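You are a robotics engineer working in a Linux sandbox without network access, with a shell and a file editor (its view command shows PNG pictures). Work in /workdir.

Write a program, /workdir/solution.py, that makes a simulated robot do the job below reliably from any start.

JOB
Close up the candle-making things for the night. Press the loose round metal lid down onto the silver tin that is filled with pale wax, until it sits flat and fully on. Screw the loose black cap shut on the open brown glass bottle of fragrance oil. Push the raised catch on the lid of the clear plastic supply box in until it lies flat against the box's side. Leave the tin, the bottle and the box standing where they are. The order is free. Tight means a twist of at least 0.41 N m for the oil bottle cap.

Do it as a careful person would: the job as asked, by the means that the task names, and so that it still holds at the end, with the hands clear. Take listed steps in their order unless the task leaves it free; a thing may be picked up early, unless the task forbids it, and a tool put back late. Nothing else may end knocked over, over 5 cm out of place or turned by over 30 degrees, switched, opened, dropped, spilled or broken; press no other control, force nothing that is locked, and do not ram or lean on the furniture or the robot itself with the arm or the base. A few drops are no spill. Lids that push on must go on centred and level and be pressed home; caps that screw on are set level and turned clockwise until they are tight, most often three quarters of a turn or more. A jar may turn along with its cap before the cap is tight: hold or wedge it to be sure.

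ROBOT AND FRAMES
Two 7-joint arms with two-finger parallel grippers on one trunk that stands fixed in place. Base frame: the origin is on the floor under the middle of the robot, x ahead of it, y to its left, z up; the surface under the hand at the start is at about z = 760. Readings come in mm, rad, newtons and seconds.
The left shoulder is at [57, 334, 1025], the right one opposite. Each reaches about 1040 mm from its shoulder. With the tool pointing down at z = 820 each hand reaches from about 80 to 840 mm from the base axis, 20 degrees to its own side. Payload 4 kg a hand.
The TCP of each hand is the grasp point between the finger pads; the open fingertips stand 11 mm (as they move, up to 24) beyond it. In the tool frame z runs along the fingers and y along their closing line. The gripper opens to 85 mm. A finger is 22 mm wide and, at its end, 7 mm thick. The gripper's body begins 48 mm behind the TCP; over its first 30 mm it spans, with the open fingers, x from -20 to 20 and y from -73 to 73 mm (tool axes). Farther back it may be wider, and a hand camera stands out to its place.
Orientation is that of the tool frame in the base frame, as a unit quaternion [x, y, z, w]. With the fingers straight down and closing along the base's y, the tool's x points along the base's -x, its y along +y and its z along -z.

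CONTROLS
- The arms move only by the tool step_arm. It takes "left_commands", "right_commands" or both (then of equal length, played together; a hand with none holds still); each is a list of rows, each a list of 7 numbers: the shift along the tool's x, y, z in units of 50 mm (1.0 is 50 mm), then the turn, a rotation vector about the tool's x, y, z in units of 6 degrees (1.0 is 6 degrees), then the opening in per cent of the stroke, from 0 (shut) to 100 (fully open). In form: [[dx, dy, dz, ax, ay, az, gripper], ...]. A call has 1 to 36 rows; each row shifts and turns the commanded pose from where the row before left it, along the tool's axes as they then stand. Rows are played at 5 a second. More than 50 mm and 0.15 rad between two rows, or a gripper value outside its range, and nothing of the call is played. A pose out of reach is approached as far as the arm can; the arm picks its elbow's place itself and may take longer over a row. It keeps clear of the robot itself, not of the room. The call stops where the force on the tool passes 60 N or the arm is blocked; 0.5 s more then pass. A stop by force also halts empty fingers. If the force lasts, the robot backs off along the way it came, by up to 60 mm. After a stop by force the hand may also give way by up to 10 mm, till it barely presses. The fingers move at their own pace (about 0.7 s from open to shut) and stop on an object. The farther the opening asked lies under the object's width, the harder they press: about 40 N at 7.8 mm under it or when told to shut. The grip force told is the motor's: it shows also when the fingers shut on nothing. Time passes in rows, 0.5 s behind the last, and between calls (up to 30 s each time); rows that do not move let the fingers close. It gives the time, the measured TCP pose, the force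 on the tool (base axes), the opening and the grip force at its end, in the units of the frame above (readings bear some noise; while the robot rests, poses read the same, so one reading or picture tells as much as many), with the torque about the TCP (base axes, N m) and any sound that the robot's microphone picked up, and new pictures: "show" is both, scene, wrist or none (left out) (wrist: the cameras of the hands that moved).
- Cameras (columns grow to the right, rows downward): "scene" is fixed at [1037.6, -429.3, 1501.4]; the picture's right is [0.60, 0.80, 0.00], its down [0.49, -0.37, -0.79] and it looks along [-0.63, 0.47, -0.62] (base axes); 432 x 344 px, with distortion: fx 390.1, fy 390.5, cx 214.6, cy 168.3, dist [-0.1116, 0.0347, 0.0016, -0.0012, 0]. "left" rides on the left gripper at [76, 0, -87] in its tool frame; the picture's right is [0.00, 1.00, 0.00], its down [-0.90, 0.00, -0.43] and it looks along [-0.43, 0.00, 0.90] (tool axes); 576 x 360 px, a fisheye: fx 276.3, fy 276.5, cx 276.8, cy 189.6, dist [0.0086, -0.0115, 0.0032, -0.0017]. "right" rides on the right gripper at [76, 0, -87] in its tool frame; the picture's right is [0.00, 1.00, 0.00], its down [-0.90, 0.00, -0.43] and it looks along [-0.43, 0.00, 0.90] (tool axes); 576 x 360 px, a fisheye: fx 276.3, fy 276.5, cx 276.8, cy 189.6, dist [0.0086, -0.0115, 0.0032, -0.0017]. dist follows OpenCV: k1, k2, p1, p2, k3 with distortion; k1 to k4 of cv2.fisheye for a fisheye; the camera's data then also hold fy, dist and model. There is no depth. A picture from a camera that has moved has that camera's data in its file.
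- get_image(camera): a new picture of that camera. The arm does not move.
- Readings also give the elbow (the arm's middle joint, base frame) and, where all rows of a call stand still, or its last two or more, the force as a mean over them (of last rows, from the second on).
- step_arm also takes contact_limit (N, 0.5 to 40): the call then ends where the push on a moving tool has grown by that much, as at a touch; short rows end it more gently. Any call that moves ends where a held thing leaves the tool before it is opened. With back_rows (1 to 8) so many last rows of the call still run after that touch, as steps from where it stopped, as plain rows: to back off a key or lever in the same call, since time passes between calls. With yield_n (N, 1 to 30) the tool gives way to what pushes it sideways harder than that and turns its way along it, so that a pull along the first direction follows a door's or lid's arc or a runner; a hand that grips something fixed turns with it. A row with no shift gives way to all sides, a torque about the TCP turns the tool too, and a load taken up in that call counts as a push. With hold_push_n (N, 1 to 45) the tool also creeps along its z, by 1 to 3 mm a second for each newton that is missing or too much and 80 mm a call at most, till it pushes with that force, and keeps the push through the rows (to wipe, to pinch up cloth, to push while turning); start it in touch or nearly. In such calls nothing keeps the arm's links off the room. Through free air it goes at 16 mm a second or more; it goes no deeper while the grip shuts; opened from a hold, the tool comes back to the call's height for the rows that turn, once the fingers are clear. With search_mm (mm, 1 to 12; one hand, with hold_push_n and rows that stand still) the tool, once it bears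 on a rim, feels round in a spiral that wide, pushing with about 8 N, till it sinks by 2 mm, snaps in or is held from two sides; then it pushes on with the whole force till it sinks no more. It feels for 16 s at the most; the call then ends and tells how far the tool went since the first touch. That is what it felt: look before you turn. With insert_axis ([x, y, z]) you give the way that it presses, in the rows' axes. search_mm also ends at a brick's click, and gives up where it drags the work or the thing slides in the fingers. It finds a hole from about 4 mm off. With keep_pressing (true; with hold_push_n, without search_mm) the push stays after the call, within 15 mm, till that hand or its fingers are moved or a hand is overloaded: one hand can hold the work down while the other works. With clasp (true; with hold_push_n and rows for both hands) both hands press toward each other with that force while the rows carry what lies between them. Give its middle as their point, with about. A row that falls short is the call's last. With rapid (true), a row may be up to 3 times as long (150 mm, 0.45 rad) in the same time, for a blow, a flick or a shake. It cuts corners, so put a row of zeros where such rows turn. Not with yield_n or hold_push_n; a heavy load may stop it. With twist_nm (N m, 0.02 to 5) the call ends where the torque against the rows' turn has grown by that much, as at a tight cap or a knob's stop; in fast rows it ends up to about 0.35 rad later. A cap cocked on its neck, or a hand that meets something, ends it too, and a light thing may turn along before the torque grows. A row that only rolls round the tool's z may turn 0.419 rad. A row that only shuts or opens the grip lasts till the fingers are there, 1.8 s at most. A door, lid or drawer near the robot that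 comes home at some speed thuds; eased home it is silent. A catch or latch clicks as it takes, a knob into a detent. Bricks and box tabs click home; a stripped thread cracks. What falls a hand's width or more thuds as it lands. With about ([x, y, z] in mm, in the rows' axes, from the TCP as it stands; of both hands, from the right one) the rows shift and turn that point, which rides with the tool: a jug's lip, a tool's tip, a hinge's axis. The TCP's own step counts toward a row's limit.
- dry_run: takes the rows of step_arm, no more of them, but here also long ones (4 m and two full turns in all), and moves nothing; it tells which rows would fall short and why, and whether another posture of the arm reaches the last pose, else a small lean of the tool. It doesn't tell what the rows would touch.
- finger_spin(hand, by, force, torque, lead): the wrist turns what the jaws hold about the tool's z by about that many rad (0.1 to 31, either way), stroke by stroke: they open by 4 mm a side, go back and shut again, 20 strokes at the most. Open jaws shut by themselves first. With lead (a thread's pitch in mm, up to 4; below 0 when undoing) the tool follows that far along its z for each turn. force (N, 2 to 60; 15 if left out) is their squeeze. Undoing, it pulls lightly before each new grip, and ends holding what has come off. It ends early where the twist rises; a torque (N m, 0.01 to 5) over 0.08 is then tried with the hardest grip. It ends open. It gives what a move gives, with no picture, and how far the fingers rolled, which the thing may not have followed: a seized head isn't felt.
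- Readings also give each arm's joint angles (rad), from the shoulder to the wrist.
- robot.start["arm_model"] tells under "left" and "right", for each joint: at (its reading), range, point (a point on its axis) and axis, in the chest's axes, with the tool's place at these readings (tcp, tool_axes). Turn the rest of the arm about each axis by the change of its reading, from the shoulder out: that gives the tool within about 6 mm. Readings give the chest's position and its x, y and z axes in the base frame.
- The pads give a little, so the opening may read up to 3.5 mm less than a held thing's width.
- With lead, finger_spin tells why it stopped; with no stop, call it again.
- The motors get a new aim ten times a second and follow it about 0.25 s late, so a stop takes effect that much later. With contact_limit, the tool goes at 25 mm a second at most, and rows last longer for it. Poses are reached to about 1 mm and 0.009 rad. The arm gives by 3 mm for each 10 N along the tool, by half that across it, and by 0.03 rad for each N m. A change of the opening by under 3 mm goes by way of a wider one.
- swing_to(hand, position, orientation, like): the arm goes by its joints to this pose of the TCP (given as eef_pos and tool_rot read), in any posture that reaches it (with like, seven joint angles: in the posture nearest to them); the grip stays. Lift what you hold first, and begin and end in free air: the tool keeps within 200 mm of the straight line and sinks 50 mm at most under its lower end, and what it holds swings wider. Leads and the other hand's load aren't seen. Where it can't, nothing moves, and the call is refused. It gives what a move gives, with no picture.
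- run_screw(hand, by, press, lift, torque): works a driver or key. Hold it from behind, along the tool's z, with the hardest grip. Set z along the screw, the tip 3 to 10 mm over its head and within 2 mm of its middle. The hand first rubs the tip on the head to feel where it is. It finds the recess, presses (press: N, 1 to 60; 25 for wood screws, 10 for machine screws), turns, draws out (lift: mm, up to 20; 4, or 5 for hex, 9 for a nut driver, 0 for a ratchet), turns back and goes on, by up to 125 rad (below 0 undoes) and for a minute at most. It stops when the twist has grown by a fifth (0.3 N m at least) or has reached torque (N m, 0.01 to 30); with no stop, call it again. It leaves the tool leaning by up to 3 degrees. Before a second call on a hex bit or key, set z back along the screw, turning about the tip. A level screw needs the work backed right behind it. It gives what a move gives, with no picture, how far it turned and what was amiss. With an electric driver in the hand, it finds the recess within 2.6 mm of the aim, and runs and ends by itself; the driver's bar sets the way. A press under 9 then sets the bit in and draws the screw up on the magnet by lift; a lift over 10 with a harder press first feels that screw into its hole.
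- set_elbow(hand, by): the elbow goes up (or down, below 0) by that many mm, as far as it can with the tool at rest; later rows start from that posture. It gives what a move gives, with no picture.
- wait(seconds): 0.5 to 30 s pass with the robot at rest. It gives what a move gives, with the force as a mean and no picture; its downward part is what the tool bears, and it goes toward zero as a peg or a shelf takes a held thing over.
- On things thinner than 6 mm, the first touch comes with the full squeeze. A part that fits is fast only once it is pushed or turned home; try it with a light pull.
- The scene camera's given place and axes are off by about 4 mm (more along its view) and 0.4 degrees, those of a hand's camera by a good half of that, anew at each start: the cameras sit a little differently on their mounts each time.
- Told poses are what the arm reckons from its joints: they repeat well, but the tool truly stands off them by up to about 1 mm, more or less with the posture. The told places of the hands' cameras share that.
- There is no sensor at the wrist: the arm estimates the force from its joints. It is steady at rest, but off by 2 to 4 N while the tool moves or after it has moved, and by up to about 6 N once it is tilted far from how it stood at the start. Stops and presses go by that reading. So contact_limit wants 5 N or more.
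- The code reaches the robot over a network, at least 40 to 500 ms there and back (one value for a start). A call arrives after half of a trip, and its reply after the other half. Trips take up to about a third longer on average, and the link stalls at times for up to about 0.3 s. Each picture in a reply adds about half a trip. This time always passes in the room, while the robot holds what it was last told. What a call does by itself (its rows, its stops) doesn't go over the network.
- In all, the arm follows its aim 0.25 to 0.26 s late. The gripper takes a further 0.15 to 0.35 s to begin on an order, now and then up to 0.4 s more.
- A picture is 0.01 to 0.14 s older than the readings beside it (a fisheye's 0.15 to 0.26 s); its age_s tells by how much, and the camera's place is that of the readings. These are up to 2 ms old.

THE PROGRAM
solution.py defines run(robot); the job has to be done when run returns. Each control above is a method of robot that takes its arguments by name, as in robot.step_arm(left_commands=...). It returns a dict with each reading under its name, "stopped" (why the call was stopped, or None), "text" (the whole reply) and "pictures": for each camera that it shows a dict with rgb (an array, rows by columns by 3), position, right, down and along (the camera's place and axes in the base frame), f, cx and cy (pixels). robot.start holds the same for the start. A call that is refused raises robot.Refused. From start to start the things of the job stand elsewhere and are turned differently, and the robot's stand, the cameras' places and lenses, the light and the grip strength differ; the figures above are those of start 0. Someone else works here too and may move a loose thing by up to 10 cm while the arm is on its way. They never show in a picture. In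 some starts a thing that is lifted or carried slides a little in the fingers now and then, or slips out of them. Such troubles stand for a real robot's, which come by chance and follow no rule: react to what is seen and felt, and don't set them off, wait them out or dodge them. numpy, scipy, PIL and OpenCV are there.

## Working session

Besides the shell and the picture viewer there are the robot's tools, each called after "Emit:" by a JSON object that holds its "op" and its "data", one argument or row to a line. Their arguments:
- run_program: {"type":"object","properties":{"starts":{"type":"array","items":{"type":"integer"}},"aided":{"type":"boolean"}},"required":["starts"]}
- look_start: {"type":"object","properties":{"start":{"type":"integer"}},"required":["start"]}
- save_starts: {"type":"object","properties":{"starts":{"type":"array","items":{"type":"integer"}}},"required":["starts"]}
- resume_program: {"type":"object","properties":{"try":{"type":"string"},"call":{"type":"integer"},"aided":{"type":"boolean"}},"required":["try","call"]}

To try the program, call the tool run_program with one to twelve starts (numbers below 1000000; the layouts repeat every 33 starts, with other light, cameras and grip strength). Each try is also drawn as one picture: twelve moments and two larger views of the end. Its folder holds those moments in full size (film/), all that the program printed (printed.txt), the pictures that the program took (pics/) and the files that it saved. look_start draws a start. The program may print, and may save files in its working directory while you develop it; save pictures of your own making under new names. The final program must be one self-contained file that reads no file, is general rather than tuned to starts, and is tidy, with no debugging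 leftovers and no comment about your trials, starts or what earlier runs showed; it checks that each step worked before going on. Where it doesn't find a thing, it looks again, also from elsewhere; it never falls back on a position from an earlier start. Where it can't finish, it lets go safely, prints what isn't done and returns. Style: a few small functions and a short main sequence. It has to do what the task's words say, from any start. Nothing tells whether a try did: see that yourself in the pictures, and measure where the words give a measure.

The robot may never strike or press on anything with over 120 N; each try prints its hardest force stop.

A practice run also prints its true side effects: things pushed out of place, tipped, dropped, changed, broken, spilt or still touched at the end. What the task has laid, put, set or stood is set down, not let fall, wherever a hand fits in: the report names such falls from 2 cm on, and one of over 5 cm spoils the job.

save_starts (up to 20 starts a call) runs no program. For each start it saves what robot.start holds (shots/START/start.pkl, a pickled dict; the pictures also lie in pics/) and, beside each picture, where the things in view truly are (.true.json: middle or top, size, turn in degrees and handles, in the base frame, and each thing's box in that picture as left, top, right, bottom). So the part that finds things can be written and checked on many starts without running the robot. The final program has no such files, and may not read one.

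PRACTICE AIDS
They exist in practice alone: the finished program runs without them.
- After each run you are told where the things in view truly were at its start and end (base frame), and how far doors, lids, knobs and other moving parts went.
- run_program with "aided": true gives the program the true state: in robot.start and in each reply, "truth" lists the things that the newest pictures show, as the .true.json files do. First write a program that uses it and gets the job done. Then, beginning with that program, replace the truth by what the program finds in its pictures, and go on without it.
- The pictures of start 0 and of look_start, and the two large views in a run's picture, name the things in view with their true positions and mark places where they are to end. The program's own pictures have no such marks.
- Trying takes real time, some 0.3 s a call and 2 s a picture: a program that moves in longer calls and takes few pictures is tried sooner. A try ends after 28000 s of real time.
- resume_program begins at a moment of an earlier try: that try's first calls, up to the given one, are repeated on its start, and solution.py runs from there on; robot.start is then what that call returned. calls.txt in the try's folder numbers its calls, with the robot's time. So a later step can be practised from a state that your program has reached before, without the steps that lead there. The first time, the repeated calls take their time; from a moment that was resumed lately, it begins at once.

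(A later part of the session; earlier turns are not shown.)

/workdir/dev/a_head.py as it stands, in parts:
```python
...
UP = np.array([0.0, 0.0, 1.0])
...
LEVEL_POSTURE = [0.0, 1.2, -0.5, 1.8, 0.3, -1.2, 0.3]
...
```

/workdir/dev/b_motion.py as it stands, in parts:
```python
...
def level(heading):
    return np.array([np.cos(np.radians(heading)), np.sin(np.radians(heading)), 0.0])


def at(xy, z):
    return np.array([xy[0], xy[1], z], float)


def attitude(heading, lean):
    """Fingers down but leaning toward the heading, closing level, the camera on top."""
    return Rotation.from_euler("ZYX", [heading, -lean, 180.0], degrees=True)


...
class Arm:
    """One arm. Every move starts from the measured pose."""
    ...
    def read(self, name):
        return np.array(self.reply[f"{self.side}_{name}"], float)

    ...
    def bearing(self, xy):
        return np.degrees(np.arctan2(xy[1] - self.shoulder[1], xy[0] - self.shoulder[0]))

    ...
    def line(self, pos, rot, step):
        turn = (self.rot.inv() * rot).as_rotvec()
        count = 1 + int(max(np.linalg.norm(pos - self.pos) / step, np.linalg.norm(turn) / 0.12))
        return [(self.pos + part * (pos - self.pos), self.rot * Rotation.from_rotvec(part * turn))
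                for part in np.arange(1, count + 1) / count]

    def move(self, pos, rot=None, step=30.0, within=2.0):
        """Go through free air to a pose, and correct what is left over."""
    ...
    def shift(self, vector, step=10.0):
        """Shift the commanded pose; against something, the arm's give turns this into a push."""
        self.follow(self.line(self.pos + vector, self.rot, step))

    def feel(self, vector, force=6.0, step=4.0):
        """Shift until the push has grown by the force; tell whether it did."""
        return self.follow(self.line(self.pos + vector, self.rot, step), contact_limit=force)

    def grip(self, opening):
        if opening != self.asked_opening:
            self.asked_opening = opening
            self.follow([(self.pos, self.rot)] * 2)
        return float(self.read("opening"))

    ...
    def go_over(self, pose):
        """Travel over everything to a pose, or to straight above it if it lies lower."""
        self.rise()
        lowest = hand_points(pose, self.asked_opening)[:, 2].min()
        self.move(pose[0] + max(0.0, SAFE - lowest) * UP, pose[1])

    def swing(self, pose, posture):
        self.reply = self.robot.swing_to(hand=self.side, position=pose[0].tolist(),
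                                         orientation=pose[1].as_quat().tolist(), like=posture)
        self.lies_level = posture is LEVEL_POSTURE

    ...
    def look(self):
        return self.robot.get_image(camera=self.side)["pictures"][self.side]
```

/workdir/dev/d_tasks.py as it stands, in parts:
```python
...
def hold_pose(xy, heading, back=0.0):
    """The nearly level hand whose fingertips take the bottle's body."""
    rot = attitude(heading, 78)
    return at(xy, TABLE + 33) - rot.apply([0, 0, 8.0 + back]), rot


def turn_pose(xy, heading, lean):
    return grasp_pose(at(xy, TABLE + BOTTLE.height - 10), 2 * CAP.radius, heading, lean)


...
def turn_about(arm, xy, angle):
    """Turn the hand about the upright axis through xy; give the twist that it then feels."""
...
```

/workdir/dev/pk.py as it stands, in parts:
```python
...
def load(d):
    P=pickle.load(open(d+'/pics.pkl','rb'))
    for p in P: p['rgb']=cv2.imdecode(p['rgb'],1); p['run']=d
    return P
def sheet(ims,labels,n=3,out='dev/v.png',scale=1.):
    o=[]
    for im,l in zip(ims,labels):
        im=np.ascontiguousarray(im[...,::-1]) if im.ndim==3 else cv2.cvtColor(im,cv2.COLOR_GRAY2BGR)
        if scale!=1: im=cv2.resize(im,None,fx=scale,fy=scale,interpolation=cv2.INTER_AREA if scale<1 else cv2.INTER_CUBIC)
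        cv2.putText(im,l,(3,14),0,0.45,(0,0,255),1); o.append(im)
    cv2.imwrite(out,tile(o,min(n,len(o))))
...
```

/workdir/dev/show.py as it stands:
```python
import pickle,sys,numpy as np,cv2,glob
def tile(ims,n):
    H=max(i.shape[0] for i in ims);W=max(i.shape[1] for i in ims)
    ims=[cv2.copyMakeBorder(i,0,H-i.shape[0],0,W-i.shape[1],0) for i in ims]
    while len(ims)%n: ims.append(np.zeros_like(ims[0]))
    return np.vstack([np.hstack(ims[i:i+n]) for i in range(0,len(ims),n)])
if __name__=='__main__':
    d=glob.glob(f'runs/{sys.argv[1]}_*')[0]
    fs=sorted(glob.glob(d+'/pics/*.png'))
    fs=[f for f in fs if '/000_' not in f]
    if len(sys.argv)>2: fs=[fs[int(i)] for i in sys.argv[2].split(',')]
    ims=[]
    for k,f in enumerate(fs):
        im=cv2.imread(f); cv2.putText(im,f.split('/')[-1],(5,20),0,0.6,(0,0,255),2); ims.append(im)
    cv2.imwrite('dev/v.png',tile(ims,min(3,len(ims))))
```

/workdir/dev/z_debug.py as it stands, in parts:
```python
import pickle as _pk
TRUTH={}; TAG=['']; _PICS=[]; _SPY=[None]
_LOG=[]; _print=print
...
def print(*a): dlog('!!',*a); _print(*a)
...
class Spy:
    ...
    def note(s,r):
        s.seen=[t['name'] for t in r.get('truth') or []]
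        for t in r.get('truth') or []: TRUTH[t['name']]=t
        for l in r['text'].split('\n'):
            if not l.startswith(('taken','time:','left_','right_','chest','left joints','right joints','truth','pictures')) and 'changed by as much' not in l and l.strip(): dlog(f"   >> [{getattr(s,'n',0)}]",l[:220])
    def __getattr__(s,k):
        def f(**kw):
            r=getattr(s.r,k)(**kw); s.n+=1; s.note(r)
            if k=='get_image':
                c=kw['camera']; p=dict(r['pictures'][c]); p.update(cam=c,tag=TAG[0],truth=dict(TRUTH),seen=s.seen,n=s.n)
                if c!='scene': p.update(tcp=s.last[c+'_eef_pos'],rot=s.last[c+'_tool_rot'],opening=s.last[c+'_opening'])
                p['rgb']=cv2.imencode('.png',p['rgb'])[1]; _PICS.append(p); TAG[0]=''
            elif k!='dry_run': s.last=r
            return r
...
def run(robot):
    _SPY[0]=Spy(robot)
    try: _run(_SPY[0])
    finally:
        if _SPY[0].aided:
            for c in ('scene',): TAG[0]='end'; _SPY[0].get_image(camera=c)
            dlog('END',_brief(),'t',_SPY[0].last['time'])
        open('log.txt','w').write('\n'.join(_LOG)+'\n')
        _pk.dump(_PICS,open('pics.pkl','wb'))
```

View /workdir/runs/014_start5/film.png

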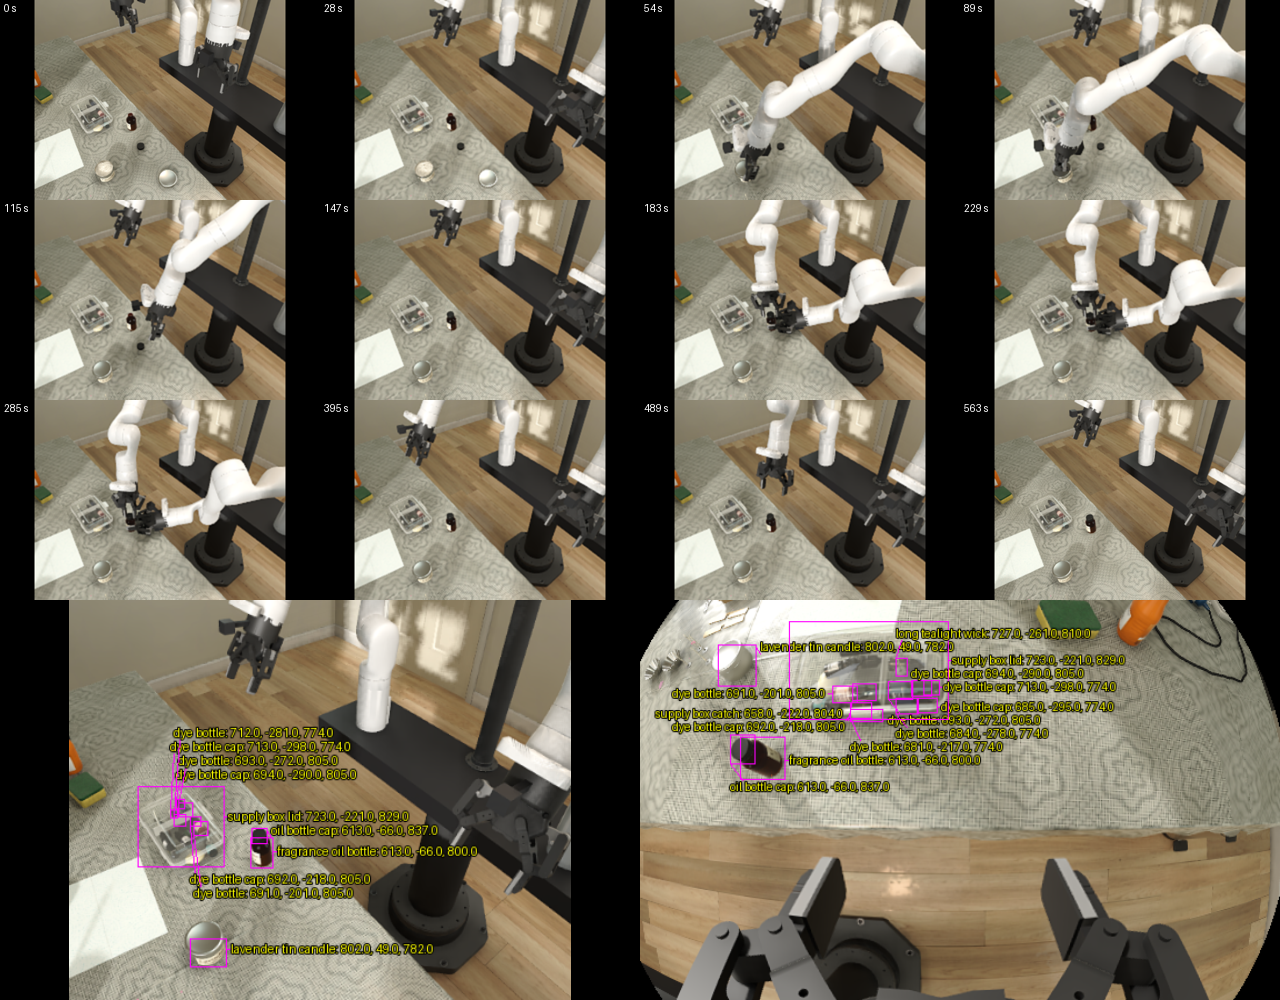

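```bash
cd /workdir; python3 - <<'EOF'
z=open('dev/z_debug.py').read()
z=z.replace("r=getattr(s.r,k)(**kw); s.n+=1; s.note(r)","r=getattr(s.r,k)(**kw); s.n+=1; s.note(r); _CALLS.append((s.n,k,kw,{a:b for a,b in r.items() if a not in ('pictures','truth','text')}))")
z=z.replace("_PICS=[];","_PICS=[]; _CALLS=[];").replace("        _pk.dump(_PICS","        _pk.dump(_CALLS,open('calls.pkl','wb'))\n        _pk.dump(_PICS")
z=z.replace("('taken','time:'","('stops so far','taken','time:'")
open('dev/z_debug.py','w').write(z)
EOF
cat > dev/e7.py <<'EOF'
def show(r,t=''):
    print(t,' | '.join(f"{s[0]} p{np.round(r[s+'_eef_pos'],1).tolist()} F{np.round(r[s+'_ft_force']).tolist()} T{np.round(r[s+'_torque'],2).tolist()} o{r[s+'_opening']}" for s in ('left','right')),r.get('stopped'))
def run(robot):
    r=robot.start; show(r)
    print(r['left_joint angles'],r['left_elbow'],r['right_joint angles'],r['right_elbow'])
    t=Arm(robot,'right'); t.asked_opening=0.; xy=np.array([602.,-76.])
    t.shift(6*UP); show(t.reply,'up'); t.grip(44.); show(t.reply,'open')
    turn_about(t,xy,60); show(t.reply,'back')
    t.move(*turn_pose(xy,t.bearing(xy)+30,10)); t.grip(0.); show(t.reply,'grip'); t.shift(-6*UP); show(t.reply,'down')
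    for k in range(6):
        try: turn_about(t,xy,-5)
        except Trouble: pass
        show(t.reply,'turn')
    print(t.reply['left_joint angles'])
    for c in ('left','right','scene'): robot.get_image(camera=c)
EOF
(cat dev/a_head.py dev/b_motion.py dev/d_tasks.py | grep -v '#D$'; cat dev/e7.py) > solution.py; sed -n 183,195p runs/014_start5/calls.txt | tr '\n' ';'
```

```text
183 289.3 s step_arm;184 290.2 s step_arm;185 291.2 s step_arm;186 292.1 s step_arm;187 293.7 s step_arm;188 296.8 s step_arm;189 297.9 s step_arm;190 299.7 s step_arm;191 300.6 s step_arm;192 301.5 s step_arm;193 302.4 s step_arm;194 303.9 s step_arm;195 305.2 s step_arm;
```

Emit:
{"op": "resume_program", "data": {
  "try": "014_start5",
  "call": 185,
  "aided": true
}}

```text
start 5: the program ran to its end; ended at 307 s after 15 calls; force stops 1, the hardest at 60 N; side effects: scent bottle is still touched; scent bottle/cap is still touched; picture: runs/015_start5/film.png
truly, at the start (base frame, mm): lavender tin candle middle [795.0, 51.0, 782.0], turned 179.0 degrees; fragrance oil bottle middle [603.0, -76.0, 800.0], turned 66.0 degrees; supply box catch middle [648.0, -220.0, 813.0], turned to 80.0 degrees (shut 0.0, open 80.0); tin lid middle [630.0, 200.0, 766.0], turned -90.0 degrees; dye bottle cap middle [689.0, -289.0, 805.0], turned -176.0 degrees; dye bottle middle [688.0, -272.0, 805.0], turned -176.0 degrees; dye bottle cap middle [687.0, -217.0, 805.0], turned -178.0 degrees; supply box lid middle [719.0, -220.0, 829.0], turned to -0.0 degrees (shut 0.0, open 115.0); dye bottle middle [687.0, -200.0, 805.0], turned -178.0 degrees; oil bottle cap middle [630.0, 30.0, 766.0], turned -90.0 degrees; dye bottle cap middle [680.0, -294.0, 774.0],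 turned 3.0 degrees; dye bottle middle [679.0, -277.0, 774.0], turned 3.0 degrees; dye bottle middle [677.0, -216.0, 774.0], turned -178.0 degrees; long tealight wick middle [688.0, -148.0, 810.0], turned -90.0 degrees; lift-out tray middle [720.0, -220.0, 804.0], turned -90.0 degrees; dye bottle cap middle [707.0, -298.0, 774.0], turned 2.0 degrees
truly, at the end (base frame, mm): lavender tin candle middle [802.0, 49.0, 782.0], turned 176.0 degrees; fragrance oil bottle middle [606.0, -74.0, 800.0], turned 69.0 degrees; supply box catch middle [648.0, -220.0, 813.0], turned to 80.0 degrees (shut 0.0, open 80.0); oil bottle cap middle [605.0, -74.0, 837.0], turned -97.0 degrees; long tealight wick middle [688.0, -148.0, 810.0], turned -90.0 degrees; dye bottle middle [687.0, -155.0, 774.0], turned 172.0 degrees; dye bottle cap middle [684.0, -172.0, 774.0], turned 172.0 degrees; dye bottle middle [687.0, -200.0, 805.0], turned -178.0 degrees; beeswax lump middle [725.0, -151.0, 774.0], turned -90.0 degrees; dye bottle middle [677.0, -216.0, 774.0], turned -178.0 degrees; dye bottle middle [729.0, -181.0, 805.0], turned 12.0 degrees; dye bottle cap middle [687.0, -217.0, 805.0], turned -178.0 degrees; dye bottle cap middle [677.0, -233.0, 774.0], turned -178.0 degrees; dye bottle cap middle [732.0, -198.0, 805.0], turned 12.0 degrees; dye bottle middle [710.0, -224.0, 774.0], turned 5.0 degrees; supply box lid middle [719.0, -220.0, 829.0], turned to -0.0 degrees (shut 0.0, open 115.0)
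truly, parts that move: supply box catch turns from 0 (shut) to 80 (open) degrees: 80 at the start, 80 to 80 on the way, 80 at the end; supply box lid turns from 0 (shut) to 115 (open) degrees: -0 at the start, -0 to -0 on the way, -0 at the end
 l p[600.2, -70.3, 796.9] F[8.0, -7.0, -4.0] T[-0.44, -0.17, 0.05] o38.0 | r p[601.9, -74.3, 854.9] F[-5.0, -1.0, 13.0] T[0.35, -0.02, 0.29] o29.6 None
[0.236, 1.311, -0.506, 1.997, 0.141, -1.375, 0.52] [456.0, 240.9, 1136.0] [0.482, 0.754, -0.007, 1.398, 0.131, 0.838, -0.639] [318.1, -201.0, 1331.9]
up l p[598.3, -71.2, 796.8] F[1.0, 2.0, 5.0] T[-0.5, -0.49, -0.28] o38.0 | r p[600.6, -75.3, 854.9] F[-3.0, 2.0, 4.0] T[0.48, 0.1, 0.38] o29.6 None
open l p[599.0, -70.6, 797.1] F[-5.0, 6.0, 13.0] T[1.07, 1.19, -0.2] o38.0 | r p[601.9, -77.6, 856.3] F[0.0, -0.0, -2.0] T[0.03, -0.11, 0.05] o44.4 None
back l p[599.0, -70.6, 797.2] F[4.0, -1.0, 8.0] T[0.3, 0.38, -0.08] o38.0 | r p[602.9, -77.2, 856.0] F[-1.0, -1.0, -1.0] T[0.05, -0.22, -0.07] o44.4 None
grip l p[598.8, -70.6, 797.2] F[1.0, 3.0, 13.0] T[0.55, 0.7, -0.41] o38.0 | r p[603.8, -77.9, 856.7] F[0.0, -3.0, -1.0] T[0.06, -0.6, 0.04] o30.0 None
down l p[599.0, -70.3, 797.0] F[-1.0, 4.0, 14.0] T[1.7, 2.7, -0.27] o38.0 | r p[603.9, -77.7, 856.4] F[-2.0, -3.0, 13.0] T[-0.05, -0.09, 0.05] o30.0 None
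turn l p[599.4, -69.3, 796.7] F[3.0, 1.0, 6.0] T[-0.95, -1.45, 0.25] o38.0 | r p[603.9, -76.2, 856.2] F[-2.0, -5.0, 14.0] T[0.4, -0.3, 0.49] o29.6 None
turn l p[598.9, -68.8, 796.8] F[-1.0, 0.0, -2.0] T[0.08, 0.07, -0.09] o38.0 | r p[603.0, -75.4, 854.8] F[-0.0, -0.0, 4.0] T[0.1, -0.14, 0.09] o29.6 None
turn l p[599.2, -70.6, 797.5] F[1.0, -0.0, 1.0] T[0.03, -0.14, 0.18] o38.0 | r p[603.0, -77.2, 854.0] F[-1.0, -1.0, -2.0] T[-0.12, -0.44, -0.17] o29.2 stopped in row 1 (left hand): the force on the tool passed its limit at 60 N (the readings are from after the stop); the commanded pose is now the measured one
turn l p[598.2, -70.6, 796.7] F[-1.0, 1.0, -0.0] T[-0.09, 0.17, -0.48] o38.0 | r p[601.9, -76.9, 853.2] F[-1.0, -2.0, -0.0] T[-0.17, -0.2, 0.82] o29.2 None
turn l p[598.5, -70.1, 796.7] F[-2.0, 1.0, -0.0] T[-0.1, -0.14, -0.7] o38.0 | r p[602.3, -76.0, 853.2] F[-2.0, -1.0, -3.0] T[-0.28, -0.48, 0.86] o29.2 None
turn l p[598.7, -70.0, 796.8] F[-1.0, -1.0, 0.0] T[0.11, 0.06, -0.66] o38.0 | r p[602.2, -75.6, 853.2] F[-0.0, -1.0, -1.0] T[0.05, -0.33, 0.65] o29.2 None
[0.229, 1.312, -0.499, 2.0, 0.171, -1.375, 0.513]
```

```bash
cd /workdir; grep -n -e swing runs/014_start5/calls.txt | head -4; cat > dev/e8.py <<'EOF'
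PUSH=6
def stroke_log(turner,xy,out):
    for k in range(6):
        try: turn_about(turner,xy,-10)
        except Trouble: out.append('STOP')
        r=turner.reply; out.append(f"{r['right_torque'][2]:.2f}/{np.hypot(*r['left_torque'][:2]):.1f}/{r['left_ft_force'][2]:.0f}")
        if r['right_torque'][2]>0.75: return True
def run(robot):
    holder=Arm(robot,'left'); turner=Arm(robot,'right'); xy=np.array([602.,-76.]); heading=-37; lean=10
    pos, rot = hold_pose(xy, heading, 40)
    holder.grip(62.0)
    holder.swing((at(pos - 60 * level(heading), 1000.0), rot), LEVEL_POSTURE)
    holder.go_over((pos, rot)); holder.move(pos); holder.move(*hold_pose(xy, heading),step=8.,within=1.)
    print(holder.pos-hold_pose(xy, heading)[0]); holder.grip(0.); print(holder.pos-hold_pose(xy, heading)[0],holder.read('ft_force'),holder.read('torque'))
    pose = turn_pose(xy, turner.bearing(xy) + 30, lean)
    turner.reply=holder.reply
    turner.grip(44.0); turner.go_over(pose)
    for n in range(8):
        turner.move(*pose, within=1.0); turner.grip(0.); out=[]
        push=PUSH if n<FIRST else 0
        if push: turner.shift(-push*UP)
        done=stroke_log(turner,xy,out); r=turner.reply
        print(n,' '.join(out),'| hold',np.round(r['left_eef_pos']-hold_pose(xy, heading)[0],1),'Fz',r['right_ft_force'][2])
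        if push: turner.shift(push*UP)
        turner.grip(44.); 
        if done: break
        turn_about(turner,xy,60)
    robot.get_image(camera='right')
FIRST=9
EOF
(cat dev/a_head.py dev/b_motion.py dev/d_tasks.py | grep -v '#D$'; cat dev/e8.py) > solution.py; sed -n 86,96p runs/014_start5/calls.txt | tr '\n' ';'
```

```text
1:1 8.0 s swing_to
2:2 16.2 s swing_to
91:91 161.2 s swing_to
204:204 325.4 s swing_to
86 149.5 s step_arm;87 149.7 s get_image;88 151.4 s step_arm;89 153.6 s step_arm;90 155.2 s step_arm;91 161.2 s swing_to;92 163.1 s step_arm;93 163.4 s get_image;94 167.2 s step_arm;95 169.6 s step_arm;96 170.7 s step_arm;
```

Emit:
{"op": "resume_program", "data": {
  "try": "014_start5",
  "call": 89,
  "aided": true
}}

```text
start 5: the program ran to its end; ended at 287 s after 92 calls; force stops 0; side effects: scent bottle is still touched; picture: runs/016_start5/film.png
truly, at the start (base frame, mm): lavender tin candle middle [795.0, 51.0, 782.0], turned 179.0 degrees; fragrance oil bottle middle [603.0, -76.0, 800.0], turned 66.0 degrees; supply box catch middle [648.0, -220.0, 813.0], turned to 80.0 degrees (shut 0.0, open 80.0); tin lid middle [630.0, 200.0, 766.0], turned -90.0 degrees; dye bottle cap middle [689.0, -289.0, 805.0], turned -176.0 degrees; dye bottle middle [688.0, -272.0, 805.0], turned -176.0 degrees; dye bottle cap middle [687.0, -217.0, 805.0], turned -178.0 degrees; supply box lid middle [719.0, -220.0, 829.0], turned to -0.0 degrees (shut 0.0, open 115.0); dye bottle middle [687.0, -200.0, 805.0], turned -178.0 degrees; oil bottle cap middle [630.0, 30.0, 766.0], turned -90.0 degrees; dye bottle cap middle [680.0, -294.0, 774.0], turned 3.0 degrees; dye bottle middle [679.0, -277.0, 774.0], turned 3.0 degrees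; dye bottle middle [677.0, -216.0, 774.0], turned -178.0 degrees; long tealight wick middle [688.0, -148.0, 810.0], turned -90.0 degrees; lift-out tray middle [720.0, -220.0, 804.0], turned -90.0 degrees; dye bottle cap middle [707.0, -298.0, 774.0], turned 2.0 degrees
truly, at the end (base frame, mm): lavender tin candle middle [802.0, 49.0, 782.0], turned 176.0 degrees; fragrance oil bottle middle [606.0, -76.0, 800.0], turned 70.0 degrees; supply box catch middle [648.0, -220.0, 813.0], turned to 80.0 degrees (shut 0.0, open 80.0); oil bottle cap middle [605.0, -76.0, 837.0], turned -96.0 degrees; long tealight wick middle [688.0, -148.0, 810.0], turned -90.0 degrees; dye bottle middle [687.0, -155.0, 774.0], turned 172.0 degrees; dye bottle cap middle [684.0, -172.0, 774.0], turned 172.0 degrees; dye bottle middle [687.0, -200.0, 805.0], turned -178.0 degrees; beeswax lump middle [725.0, -151.0, 774.0], turned -90.0 degrees; dye bottle middle [677.0, -216.0, 774.0], turned -178.0 degrees; dye bottle middle [729.0, -181.0, 805.0], turned 12.0 degrees; dye bottle cap middle [687.0, -217.0, 805.0], turned -178.0 degrees; dye bottle cap middle [677.0, -233.0, 774.0], turned -178.0 degrees; dye bottle cap middle [732.0, -198.0, 805.0], turned 12.0 degrees; dye bottle middle [710.0, -224.0, 774.0], turned 5.0 degrees; supply box lid middle [719.0, -220.0, 829.0], turned to -0.0 degrees (shut 0.0, open 115.0)
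truly, parts that move: supply box catch turns from 0 (shut) to 80 (open) degrees: 80 at the start, 80 to 80 on the way, 80 at the end; supply box lid turns from 0 (shut) to 115 (open) degrees: -0 at the start, -0 to -0 on the way, -0 at the end
[ 0.64946726 -0.10931137  2.23670647]
[ 0.74946726 -0.00931137  1.93670647] [ 0.2 -1.6  3.9] [-0.03  0.08  0.02]
0 0.09/1.2/16 -0.03/2.5/29 0.17/5.8/31 -0.04/1.2/31 0.18/6.2/32 0.06/0.4/1 | hold [4.4 2.7 2.5] Fz 8.1
1 0.11/1.8/14 -0.10/1.1/3 0.13/0.0/-3 -0.06/0.1/6 -0.02/0.4/27 0.20/0.7/7 | hold [3.3 2.6 2.3] Fz 8.0
2 0.16/0.4/-1 0.02/1.7/22 -0.03/0.1/6 0.04/0.8/2 0.17/0.8/9 -0.13/0.2/29 | hold [3.4 2.3 2.7] Fz 4.7
3 0.26/6.8/38 -0.09/1.9/30 0.14/0.1/-3 0.00/0.4/-1 0.10/2.2/17 -0.08/1.3/6 | hold [2.6 2.2 2.9] Fz 16.5
4 0.05/0.6/14 -0.20/0.1/8 -0.03/1.8/18 0.11/0.2/2 -0.08/1.2/4 0.06/0.2/-2 | hold [2.6 1.7 2.9] Fz 8.9
5 -0.05/0.2/3 -0.07/0.3/-2 -0.01/0.8/8 0.31/1.1/4 0.24/7.5/40 0.26/1.6/18 | hold [0.7 1.3 2.6] Fz 5.1
6 0.46/0.0/10 0.71/0.1/10 0.82/0.7/11 | hold [-0.6 -0.6  2.8] Fz 6.4
```

```bash
cd /workdir; ls runs/014_start5/film runs/012_start1/film | tr '\n' ' '; python3 - <<'EOF'
import cv2,glob,numpy as np,sys
sys.path.insert(0,'dev')
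from show import tile
ims=[]
for r,k in (('014_start5',6),('012_start1',7),('014_start9',7),('014_start10',7),('014_start2',7),('014_start12',7)):
    f=sorted(glob.glob(f'runs/{r}/film/*'))[k]; im=cv2.imread(f); print(f,im.shape); ims.append(cv2.resize(im,None,fx=1.4,fy=1.4,interpolation=cv2.INTER_CUBIC))
cv2.imwrite('dev/v.png',tile(ims,3))
EOF
```

```text
runs/012_start1/film: 00_0s.png 01_27s.png 02_52s.png 03_72s.png 04_94s.png 05_121s.png 06_154s.png 07_194s.png 08_240s.png 09_283s.png 10_351s.png 11_406s.png  runs/014_start5/film: 00_0s.png 01_28s.png 02_54s.png 03_89s.png 04_115s.png 05_147s.png 06_183s.png 07_229s.png 08_285s.png 09_395s.png 10_489s.png 11_563s.png runs/014_start5/film/06_183s.png (400, 640, 3)
runs/012_start1/film/07_194s.png (400, 640, 3)
runs/014_start9/film/07_169s.png (400, 640, 3)
runs/014_start10/film/07_179s.png (400, 640, 3)
runs/014_start2/film/07_197s.png (400, 640, 3)
runs/014_start12/film/07_187s.png (400, 640, 3)
```

View /workdir/dev/v.png

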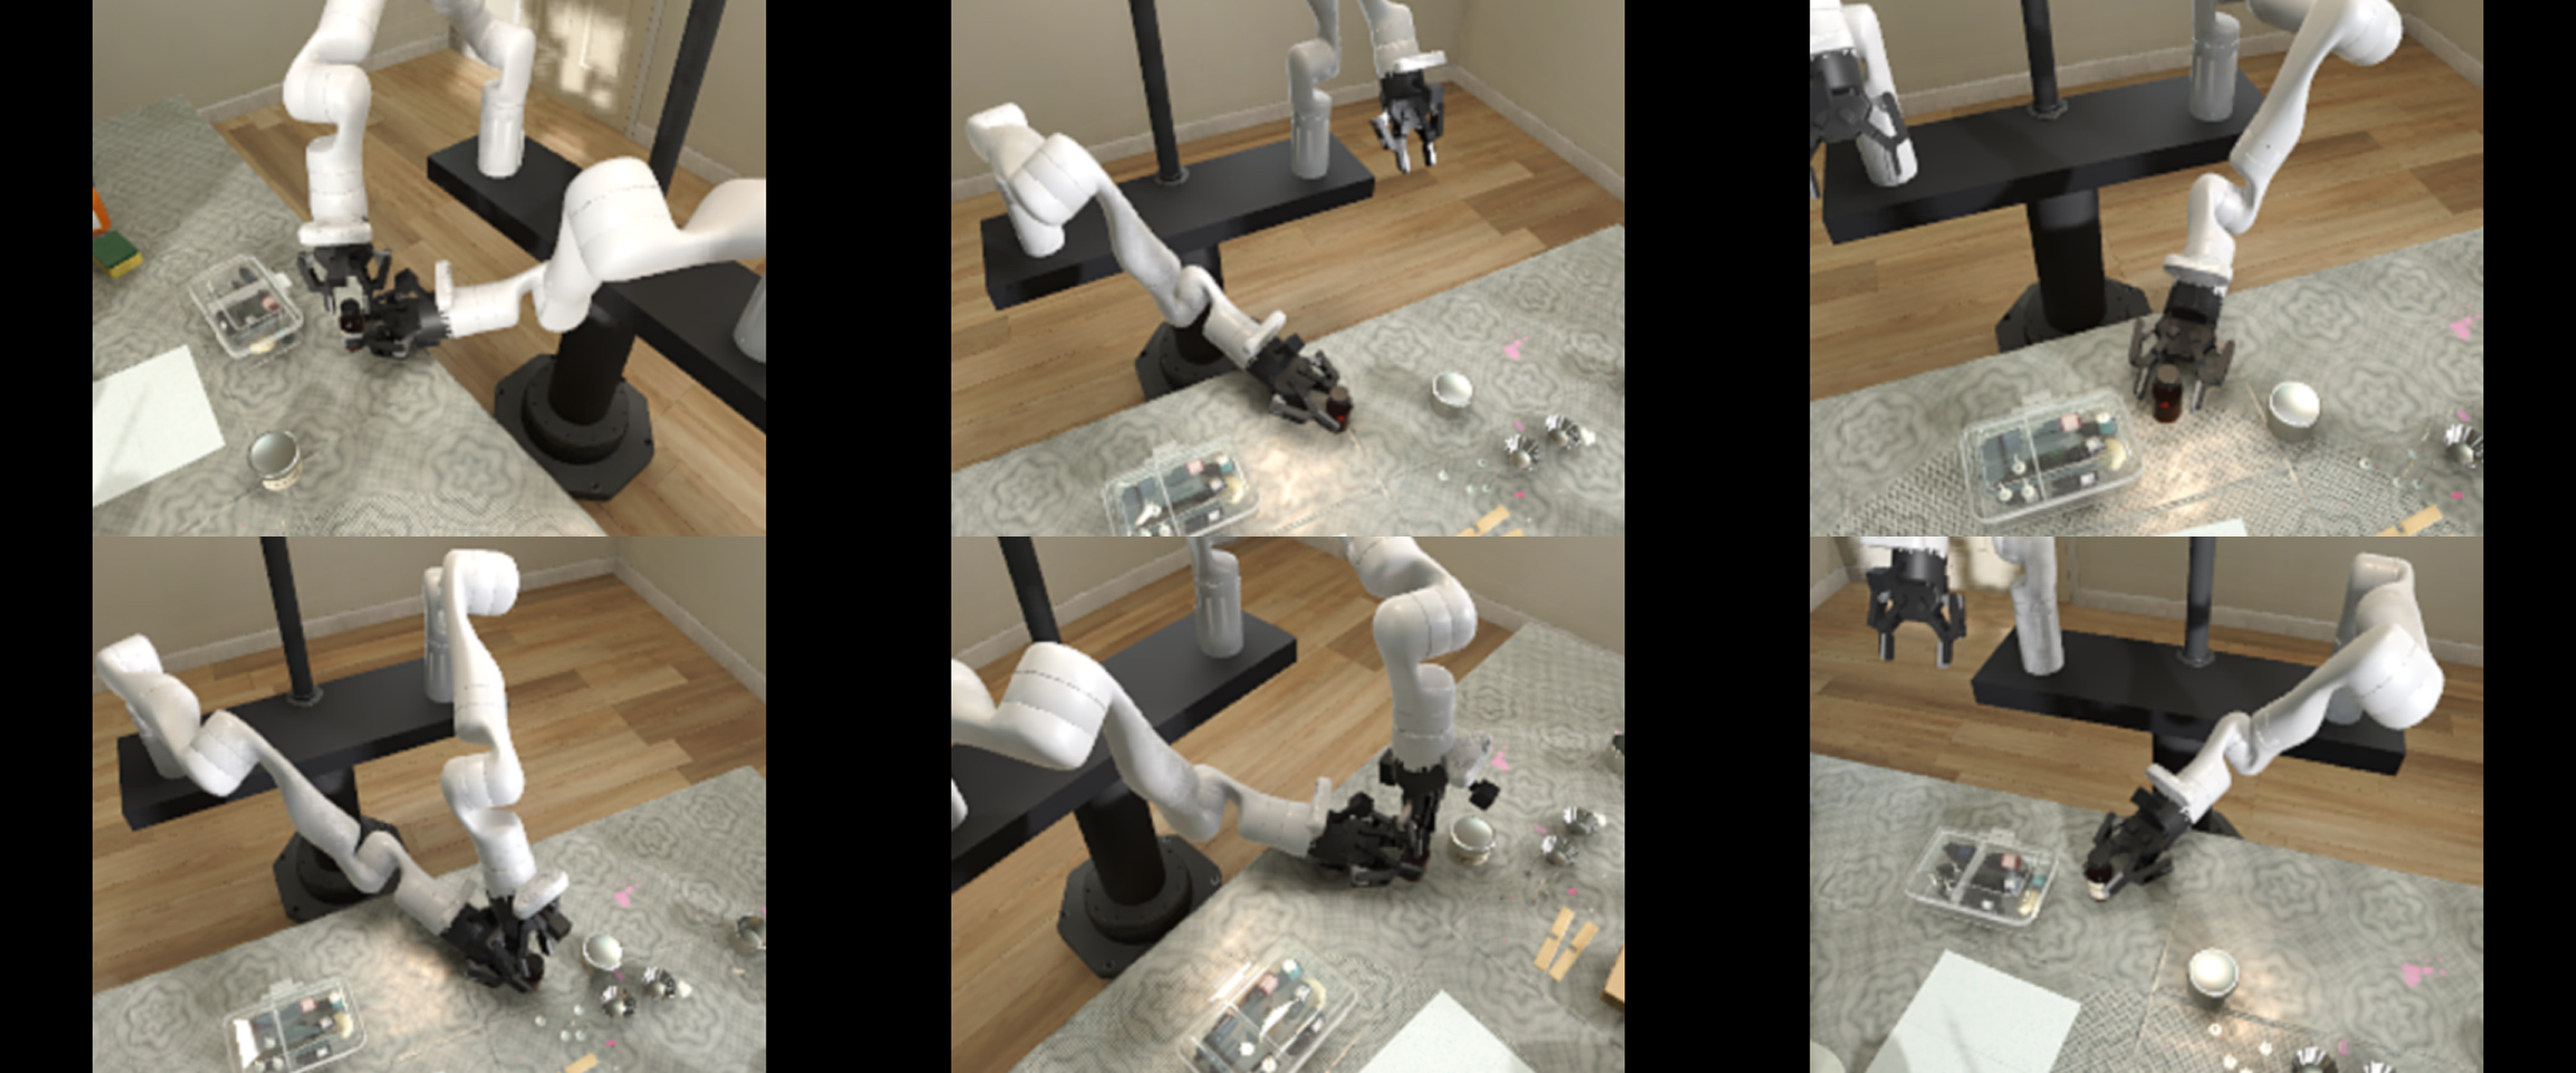

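```bash
cd /workdir; cat > dev/e9.py <<'EOF'
def run(robot):
    holder=Arm(robot,'left')
    holder.grip(62.0)
    pos, rot = hold_pose(np.array([602.,-76.]), -37, 40)
    holder.swing((at(pos - 60 * level(-37), 1000.0), rot), LEVEL_POSTURE)
    for xy,h,lean in (((570,-50),-37,78),((690,30),-30,78),((690,30),-30,72),((530,-20),-37,78),((570,-50),-37,72)):
        rot=attitude(h,lean); pos=at(xy,830)
        holder.move(at(holder.pos,830),within=5.); holder.move(pos,rot,within=3.)
        f0,t0=holder.read('ft_force'),holder.read('torque')
        hit=holder.feel(-70*UP,9.,3.)
        z=holder.pos[2]; holder.shift(-4*UP)
        f,t=holder.read('ft_force')-f0,holder.read('torque')-t0
        print(xy,h,lean,hit,z,f.round(1),t.round(2),'lever',round(1000*(t@level(h+90))/f[2]),holder.reply['left_joint angles'])
        holder.shift(25*UP)
EOF
(cat dev/a_head.py dev/b_motion.py dev/d_tasks.py | grep -v '#D$'; cat dev/e9.py) > solution.py
```

```text
(no output)
```

Emit:
{"op": "resume_program", "data": {
  "try": "014_start5",
  "call": 89,
  "aided": true
}}

```text
start 5: the program ran to its end; ended at 211 s after 27 calls; force stops 0; side effects: none; picture: runs/017_start5/film.png
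truly, at the start (base frame, mm): lavender tin candle middle [795.0, 51.0, 782.0], turned 179.0 degrees; fragrance oil bottle middle [603.0, -76.0, 800.0], turned 66.0 degrees; supply box catch middle [648.0, -220.0, 813.0], turned to 80.0 degrees (shut 0.0, open 80.0); tin lid middle [630.0, 200.0, 766.0], turned -90.0 degrees; dye bottle cap middle [689.0, -289.0, 805.0], turned -176.0 degrees; dye bottle middle [688.0, -272.0, 805.0], turned -176.0 degrees; dye bottle cap middle [687.0, -217.0, 805.0], turned -178.0 degrees; supply box lid middle [719.0, -220.0, 829.0], turned to -0.0 degrees (shut 0.0, open 115.0); dye bottle middle [687.0, -200.0, 805.0], turned -178.0 degrees; oil bottle cap middle [630.0, 30.0, 766.0], turned -90.0 degrees; dye bottle cap middle [680.0, -294.0, 774.0], turned 3.0 degrees; dye bottle middle [679.0, -277.0, 774.0], turned 3.0 degrees; dye bottle middle [677.0, -216.0, 774.0], turned -178.0 degrees; long tealight wick middle [688.0, -148.0, 810.0], turned -90.0 degrees; lift-out tray middle [720.0, -220.0, 804.0], turned -90.0 degrees; dye bottle cap middle [707.0, -298.0, 774.0], turned 2.0 degrees
truly, at the end (base frame, mm): lavender tin candle middle [802.0, 49.0, 782.0], turned 176.0 degrees; fragrance oil bottle middle [622.0, -73.0, 800.0], turned 39.0 degrees; supply box catch middle [648.0, -220.0, 813.0], turned to 80.0 degrees (shut 0.0, open 80.0); oil bottle cap middle [622.0, -73.0, 840.0], turned -126.0 degrees; long tealight wick middle [688.0, -148.0, 810.0], turned -90.0 degrees; dye bottle middle [687.0, -155.0, 774.0], turned 172.0 degrees; dye bottle cap middle [684.0, -172.0, 774.0], turned 172.0 degrees; dye bottle middle [687.0, -200.0, 805.0], turned -178.0 degrees; beeswax lump middle [725.0, -151.0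, 774.0], turned -90.0 degrees; dye bottle middle [677.0, -216.0, 774.0], turned -178.0 degrees; dye bottle middle [729.0, -181.0, 805.0], turned 12.0 degrees; dye bottle cap middle [687.0, -217.0, 805.0], turned -178.0 degrees; dye bottle cap middle [677.0, -233.0, 774.0], turned -178.0 degrees; dye bottle cap middle [732.0, -198.0, 805.0], turned 12.0 degrees; dye bottle middle [710.0, -224.0, 774.0], turned 5.0 degrees; clear supply box middle [717.0, -220.0, 784.0], turned -90.0 degrees
truly, parts that move: supply box catch turns from 0 (shut) to 80 (open) degrees: 80 at the start, 80 to 80 on the way, 80 at the end; supply box lid turns from 0 (shut) to 115 (open) degrees: -0 at the start, -0 to -0 on the way, -0 at the end
(570, -50) -37 78 True 777.6 [-0.8 -1.4  3.8] [-0.13 -0.24  0.06] lever -71 [0.253, 1.384, -0.463, 2.073, 0.18, -1.55, 0.504]
(690, 30) -30 78 True 796.3 [-0.1  0.   7.3] [0.35 0.56 0.07] lever 90 [0.077, 1.276, -0.426, 1.913, 0.197, -1.267, 0.415]
(690, 30) -30 72 True 785.8 [-1.5  0.7  7. ] [0.28 0.46 0.04] lever 77 [0.082, 1.218, -0.421, 1.909, 0.143, -1.114, 0.401]
(530, -20) -37 78 True 777.6 [-1.9  2.8  6.7] [-0.18  0.08 -0.05] lever -7 [0.267, 1.414, -0.407, 2.217, 0.208, -1.731, 0.497]
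(570, -50) -37 72 True 778.9 [-1.   1.6  8.4] [ 0.05  0.15 -0.13] lever 18 [0.269, 1.286, -0.469, 2.098, 0.072, -1.405, 0.482]
```

```bash
cd /workdir; cat > dev/e10.py <<'EOF'
def run(robot):
    a=Arm(robot,'left'); b=Arm(robot,'right')
    a.grip(44.)
    # right camera looks along +y, level, from 330 mm
    rb=attitude(80,115)
    b.swing((np.array([560.,-150.,1010.]),rb),[0.0, 0.6, -0.9, 1.6, 0.3, -0.9, 0.3])
    out=[]
    for h in (0,-45,-90):
        a.move(np.array([600.,100.,950.]),attitude(h,0),within=5.)
        p=b.look(); p.update(tcp=a.pos,rot=a.rot.as_quat()); out.append(p)
    import pickle; pickle.dump(out,open('hand.pkl','wb'))
EOF
(cat dev/a_head.py dev/b_motion.py dev/d_tasks.py | grep -v '#D$'; cat dev/e10.py) > solution.py
```

```text
(no output)
```

Emit:
{"op": "resume_program", "data": {
  "try": "014_start5",
  "call": 89,
  "aided": true
}}

```text
start 5: the program crashed; ended at 156 s after 2 calls; force stops 0; side effects: none; picture: runs/018_start5/film.png
truly, at the start (base frame, mm): lavender tin candle middle [795.0, 51.0, 782.0], turned 179.0 degrees; fragrance oil bottle middle [603.0, -76.0, 800.0], turned 66.0 degrees; supply box catch middle [648.0, -220.0, 813.0], turned to 80.0 degrees (shut 0.0, open 80.0); tin lid middle [630.0, 200.0, 766.0], turned -90.0 degrees; dye bottle cap middle [689.0, -289.0, 805.0], turned -176.0 degrees; dye bottle middle [688.0, -272.0, 805.0], turned -176.0 degrees; dye bottle cap middle [687.0, -217.0, 805.0], turned -178.0 degrees; supply box lid middle [719.0, -220.0, 829.0], turned to -0.0 degrees (shut 0.0, open 115.0); dye bottle middle [687.0, -200.0, 805.0], turned -178.0 degrees; oil bottle cap middle [630.0, 30.0, 766.0], turned -90.0 degrees; dye bottle cap middle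 [680.0, -294.0, 774.0], turned 3.0 degrees; dye bottle middle [679.0, -277.0, 774.0], turned 3.0 degrees; dye bottle middle [677.0, -216.0, 774.0], turned -178.0 degrees; long tealight wick middle [688.0, -148.0, 810.0], turned -90.0 degrees; lift-out tray middle [720.0, -220.0, 804.0], turned -90.0 degrees; dye bottle cap middle [707.0, -298.0, 774.0], turned 2.0 degrees
truly, at the end (base frame, mm): lavender tin candle middle [802.0, 49.0, 782.0], turned 176.0 degrees; fragrance oil bottle middle [602.0, -77.0, 800.0], turned 66.0 degrees; supply box catch middle [648.0, -220.0, 813.0], turned to 80.0 degrees (shut 0.0, open 80.0); dye bottle cap middle [689.0, -289.0, 805.0], turned -176.0 degrees; dye bottle middle [688.0, -272.0, 805.0], turned -176.0 degrees; dye bottle cap middle [687.0, -217.0, 805.0], turned -178.0 degrees; dye bottle cap middle [680.0, -294.0, 774.0], turned 3.0 degrees; dye bottle middle [679.0, -277.0, 774.0], turned 3.0 degrees; supply box lid middle [719.0, -220.0, 829.0], turned to -0.0 degrees (shut 0.0, open 115.0); oil bottle cap middle [602.0, -77.0, 840.0], turned -100.0 degrees; dye bottle middle [687.0, -200.0, 805.0], turned -178.0 degrees; dye bottle cap middle [677.0, -233.0, 774.0], turned -178.0 degrees; long tealight wick middle [722.0, -260.0, 810.0], turned -90.0 degrees; dye bottle middle [677.0, -216.0, 774.0], turned -178.0 degrees; dye bottle cap middle [707.0, -298.0, 774.0], turned 2.0 degrees; dye bottle middle [707.0, -281.0, 774.0], turned 2.0 degrees
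truly, parts that move: supply box catch turns from 0 (shut) to 80 (open) degrees: 80 at the start, 80 to 80 on the way, 80 at the end; supply box lid turns from 0 (shut) to 115 (open) degrees: -0 at the start, -0 to -0 on the way, -0 at the end
Traceback (most recent call last):
  File "solution.py", line 539, in run
    b.swing((np.array([560.,-150.,1010.]),rb),[0.0, 0.6, -0.9, 1.6, 0.3, -0.9, 0.3])
    ~~~~~~~^^^^^^^^^^^^^^^^^^^^^^^^^^^^^^^^^^^^^^^^^^^^^^^^^^^^^^^^^^^^^^^^^^^^^^^^^
  File "solution.py", line 215, in swing
    self.reply = self.robot.swing_to(hand=self.side, position=pose[0].tolist(),
                 ~~~~~~~~~~~~~~~~~~~^^^^^^^^^^^^^^^^^^^^^^^^^^^^^^^^^^^^^^^^^^^
Refused: it found no way there; nothing moved
```

```bash
cd /workdir; cat > dev/e10.py <<'EOF'
def run(robot):
    a=Arm(robot,'left'); b=Arm(robot,'right')
    a.grip(44.)
    b.swing((np.array([540.,-130.,990.]),attitude(45,92)),LEVEL_POSTURE)
    out=[]
    for h in (-45,0,45):
        a.move(np.array([630.,30.,920.]),attitude(h,0),within=5.)
        p=b.look(); p.update(tcp=a.pos,rot=a.rot.as_quat()); out.append(p)
    import pickle; pickle.dump(out,open('hand.pkl','wb'))
EOF
(cat dev/a_head.py dev/b_motion.py dev/d_tasks.py | grep -v '#D$'; cat dev/e10.py) > solution.py
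```

```text
(no output)
```

Emit:
{"op": "resume_program", "data": {
  "try": "014_start5",
  "call": 89,
  "aided": true
}}

```text
start 5: the program ran to its end; ended at 171 s after 8 calls; force stops 0; side effects: none; picture: runs/019_start5/film.png
truly, at the start (base frame, mm): lavender tin candle middle [795.0, 51.0, 782.0], turned 179.0 degrees; fragrance oil bottle middle [603.0, -76.0, 800.0], turned 66.0 degrees; supply box catch middle [648.0, -220.0, 813.0], turned to 80.0 degrees (shut 0.0, open 80.0); tin lid middle [630.0, 200.0, 766.0], turned -90.0 degrees; dye bottle cap middle [689.0, -289.0, 805.0], turned -176.0 degrees; dye bottle middle [688.0, -272.0, 805.0], turned -176.0 degrees; dye bottle cap middle [687.0, -217.0, 805.0], turned -178.0 degrees; supply box lid middle [719.0, -220.0, 829.0], turned to -0.0 degrees (shut 0.0, open 115.0); dye bottle middle [687.0, -200.0, 805.0], turned -178.0 degrees; oil bottle cap middle [630.0, 30.0, 766.0], turned -90.0 degrees; dye bottle cap middle [680.0, -294.0, 774.0], turned 3.0 degrees; dye bottle middle [679.0, -277.0, 774.0], turned 3.0 degrees; dye bottle middle [677.0, -216.0, 774.0], turned -178.0 degrees; long tealight wick middle [688.0, -148.0, 810.0], turned -90.0 degrees; lift-out tray middle [720.0, -220.0, 804.0], turned -90.0 degrees; dye bottle cap middle [707.0, -298.0, 774.0], turned 2.0 degrees
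truly, at the end (base frame, mm): lavender tin candle middle [802.0, 49.0, 782.0], turned 176.0 degrees; fragrance oil bottle middle [602.0, -77.0, 800.0], turned 66.0 degrees; supply box catch middle [648.0, -220.0, 813.0], turned to 80.0 degrees (shut 0.0, open 80.0); oil bottle cap middle [602.0, -77.0, 840.0], turned -100.0 degrees; tin lid middle [802.0, 49.0, 800.0], turned -96.0 degrees; long tealight wick middle [688.0, -148.0, 810.0], turned -90.0 degrees; dye bottle middle [687.0, -155.0, 774.0], turned 172.0 degrees; dye bottle middle [687.0, -200.0, 805.0], turned -178.0 degrees; dye bottle cap middle [687.0, -217.0, 805.0], turned -178.0 degrees; beeswax lump middle [725.0, -151.0, 774.0], turned -90.0 degrees; dye bottle cap middle [684.0, -172.0, 774.0], turned 172.0 degrees; dye bottle middle [729.0, -181.0, 805.0], turned 12.0 degrees; supply box lid middle [719.0, -220.0, 829.0], turned to -0.0 degrees (shut 0.0, open 115.0); dye bottle middle [677.0, -216.0, 774.0], turned -178.0 degrees; dye bottle middle [688.0, -272.0, 805.0], turned -176.0 degrees; dye bottle cap middle [732.0, -198.0, 805.0], turned 12.0 degrees
truly, parts that move: supply box catch turns from 0 (shut) to 80 (open) degrees: 80 at the start, 80 to 80 on the way, 80 at the end; supply box lid turns from 0 (shut) to 115 (open) degrees: -0 at the start, -0 to -0 on the way, -0 at the end
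```

```bash
cd /workdir; cat > dev/geo.py <<'EOF'
import numpy as np,cv2
def project(p,P):
    P=np.asarray(P,float); v=(P-p['position'])@np.array([p['right'],p['down'],p['along']]).T
    r=np.hypot(v[...,0],v[...,1])+1e-9; th=np.arctan2(r,v[...,2]); k=p['dist']
    td=th*(1+k[0]*th**2+k[1]*th**4+k[2]*th**6+k[3]*th**8)
    return np.stack([p['cx']+p['f']*td*v[...,0]/r,p['cy']+p['fy']*td*v[...,1]/r],-1)
EOF
python3 - <<'EOF'
import pickle,sys,numpy as np,cv2
sys.path.insert(0,'/workdir/dev')
from geo import *; from pk import sheet
from scipy.spatial.transform import Rotation as R
P=pickle.load(open('/workdir/runs/019_start5/hand.pkl','rb')); ims=[]
for p,ax in ((P[0],0),(P[2],1)):
    u,z=np.meshgrid(np.arange(-120,120,1/3),np.arange(-230,40,1/3)); T=np.zeros(u.shape+(3,)); T[...,ax]=u; T[...,2]=z
    uv=project(p,p['tcp']+T@R.from_quat(p['rot']).as_matrix().T).astype(np.float32)
    im=cv2.remap(p['rgb'],uv[...,0],uv[...,1],cv2.INTER_CUBIC); im=(255*(im/255.)**0.6).astype(np.uint8)
    for k in range(-120,120,20): cv2.line(im,((k+120)*3,0),((k+120)*3,809),(0,255,0),1); cv2.putText(im,str(k),((k+120)*3,800),0,0.4,(255,0,0))
    for k in range(-220,40,20): cv2.line(im,(0,(k+230)*3),(719,(k+230)*3),(0,255,0),1); cv2.putText(im,str(k),(0,(k+230)*3),0,0.4,(255,0,0))
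    ims.append(im)
sheet(ims,['xz','yz'],2,'/workdir/dev/v.png')
EOF
```

```text
(no output)
```

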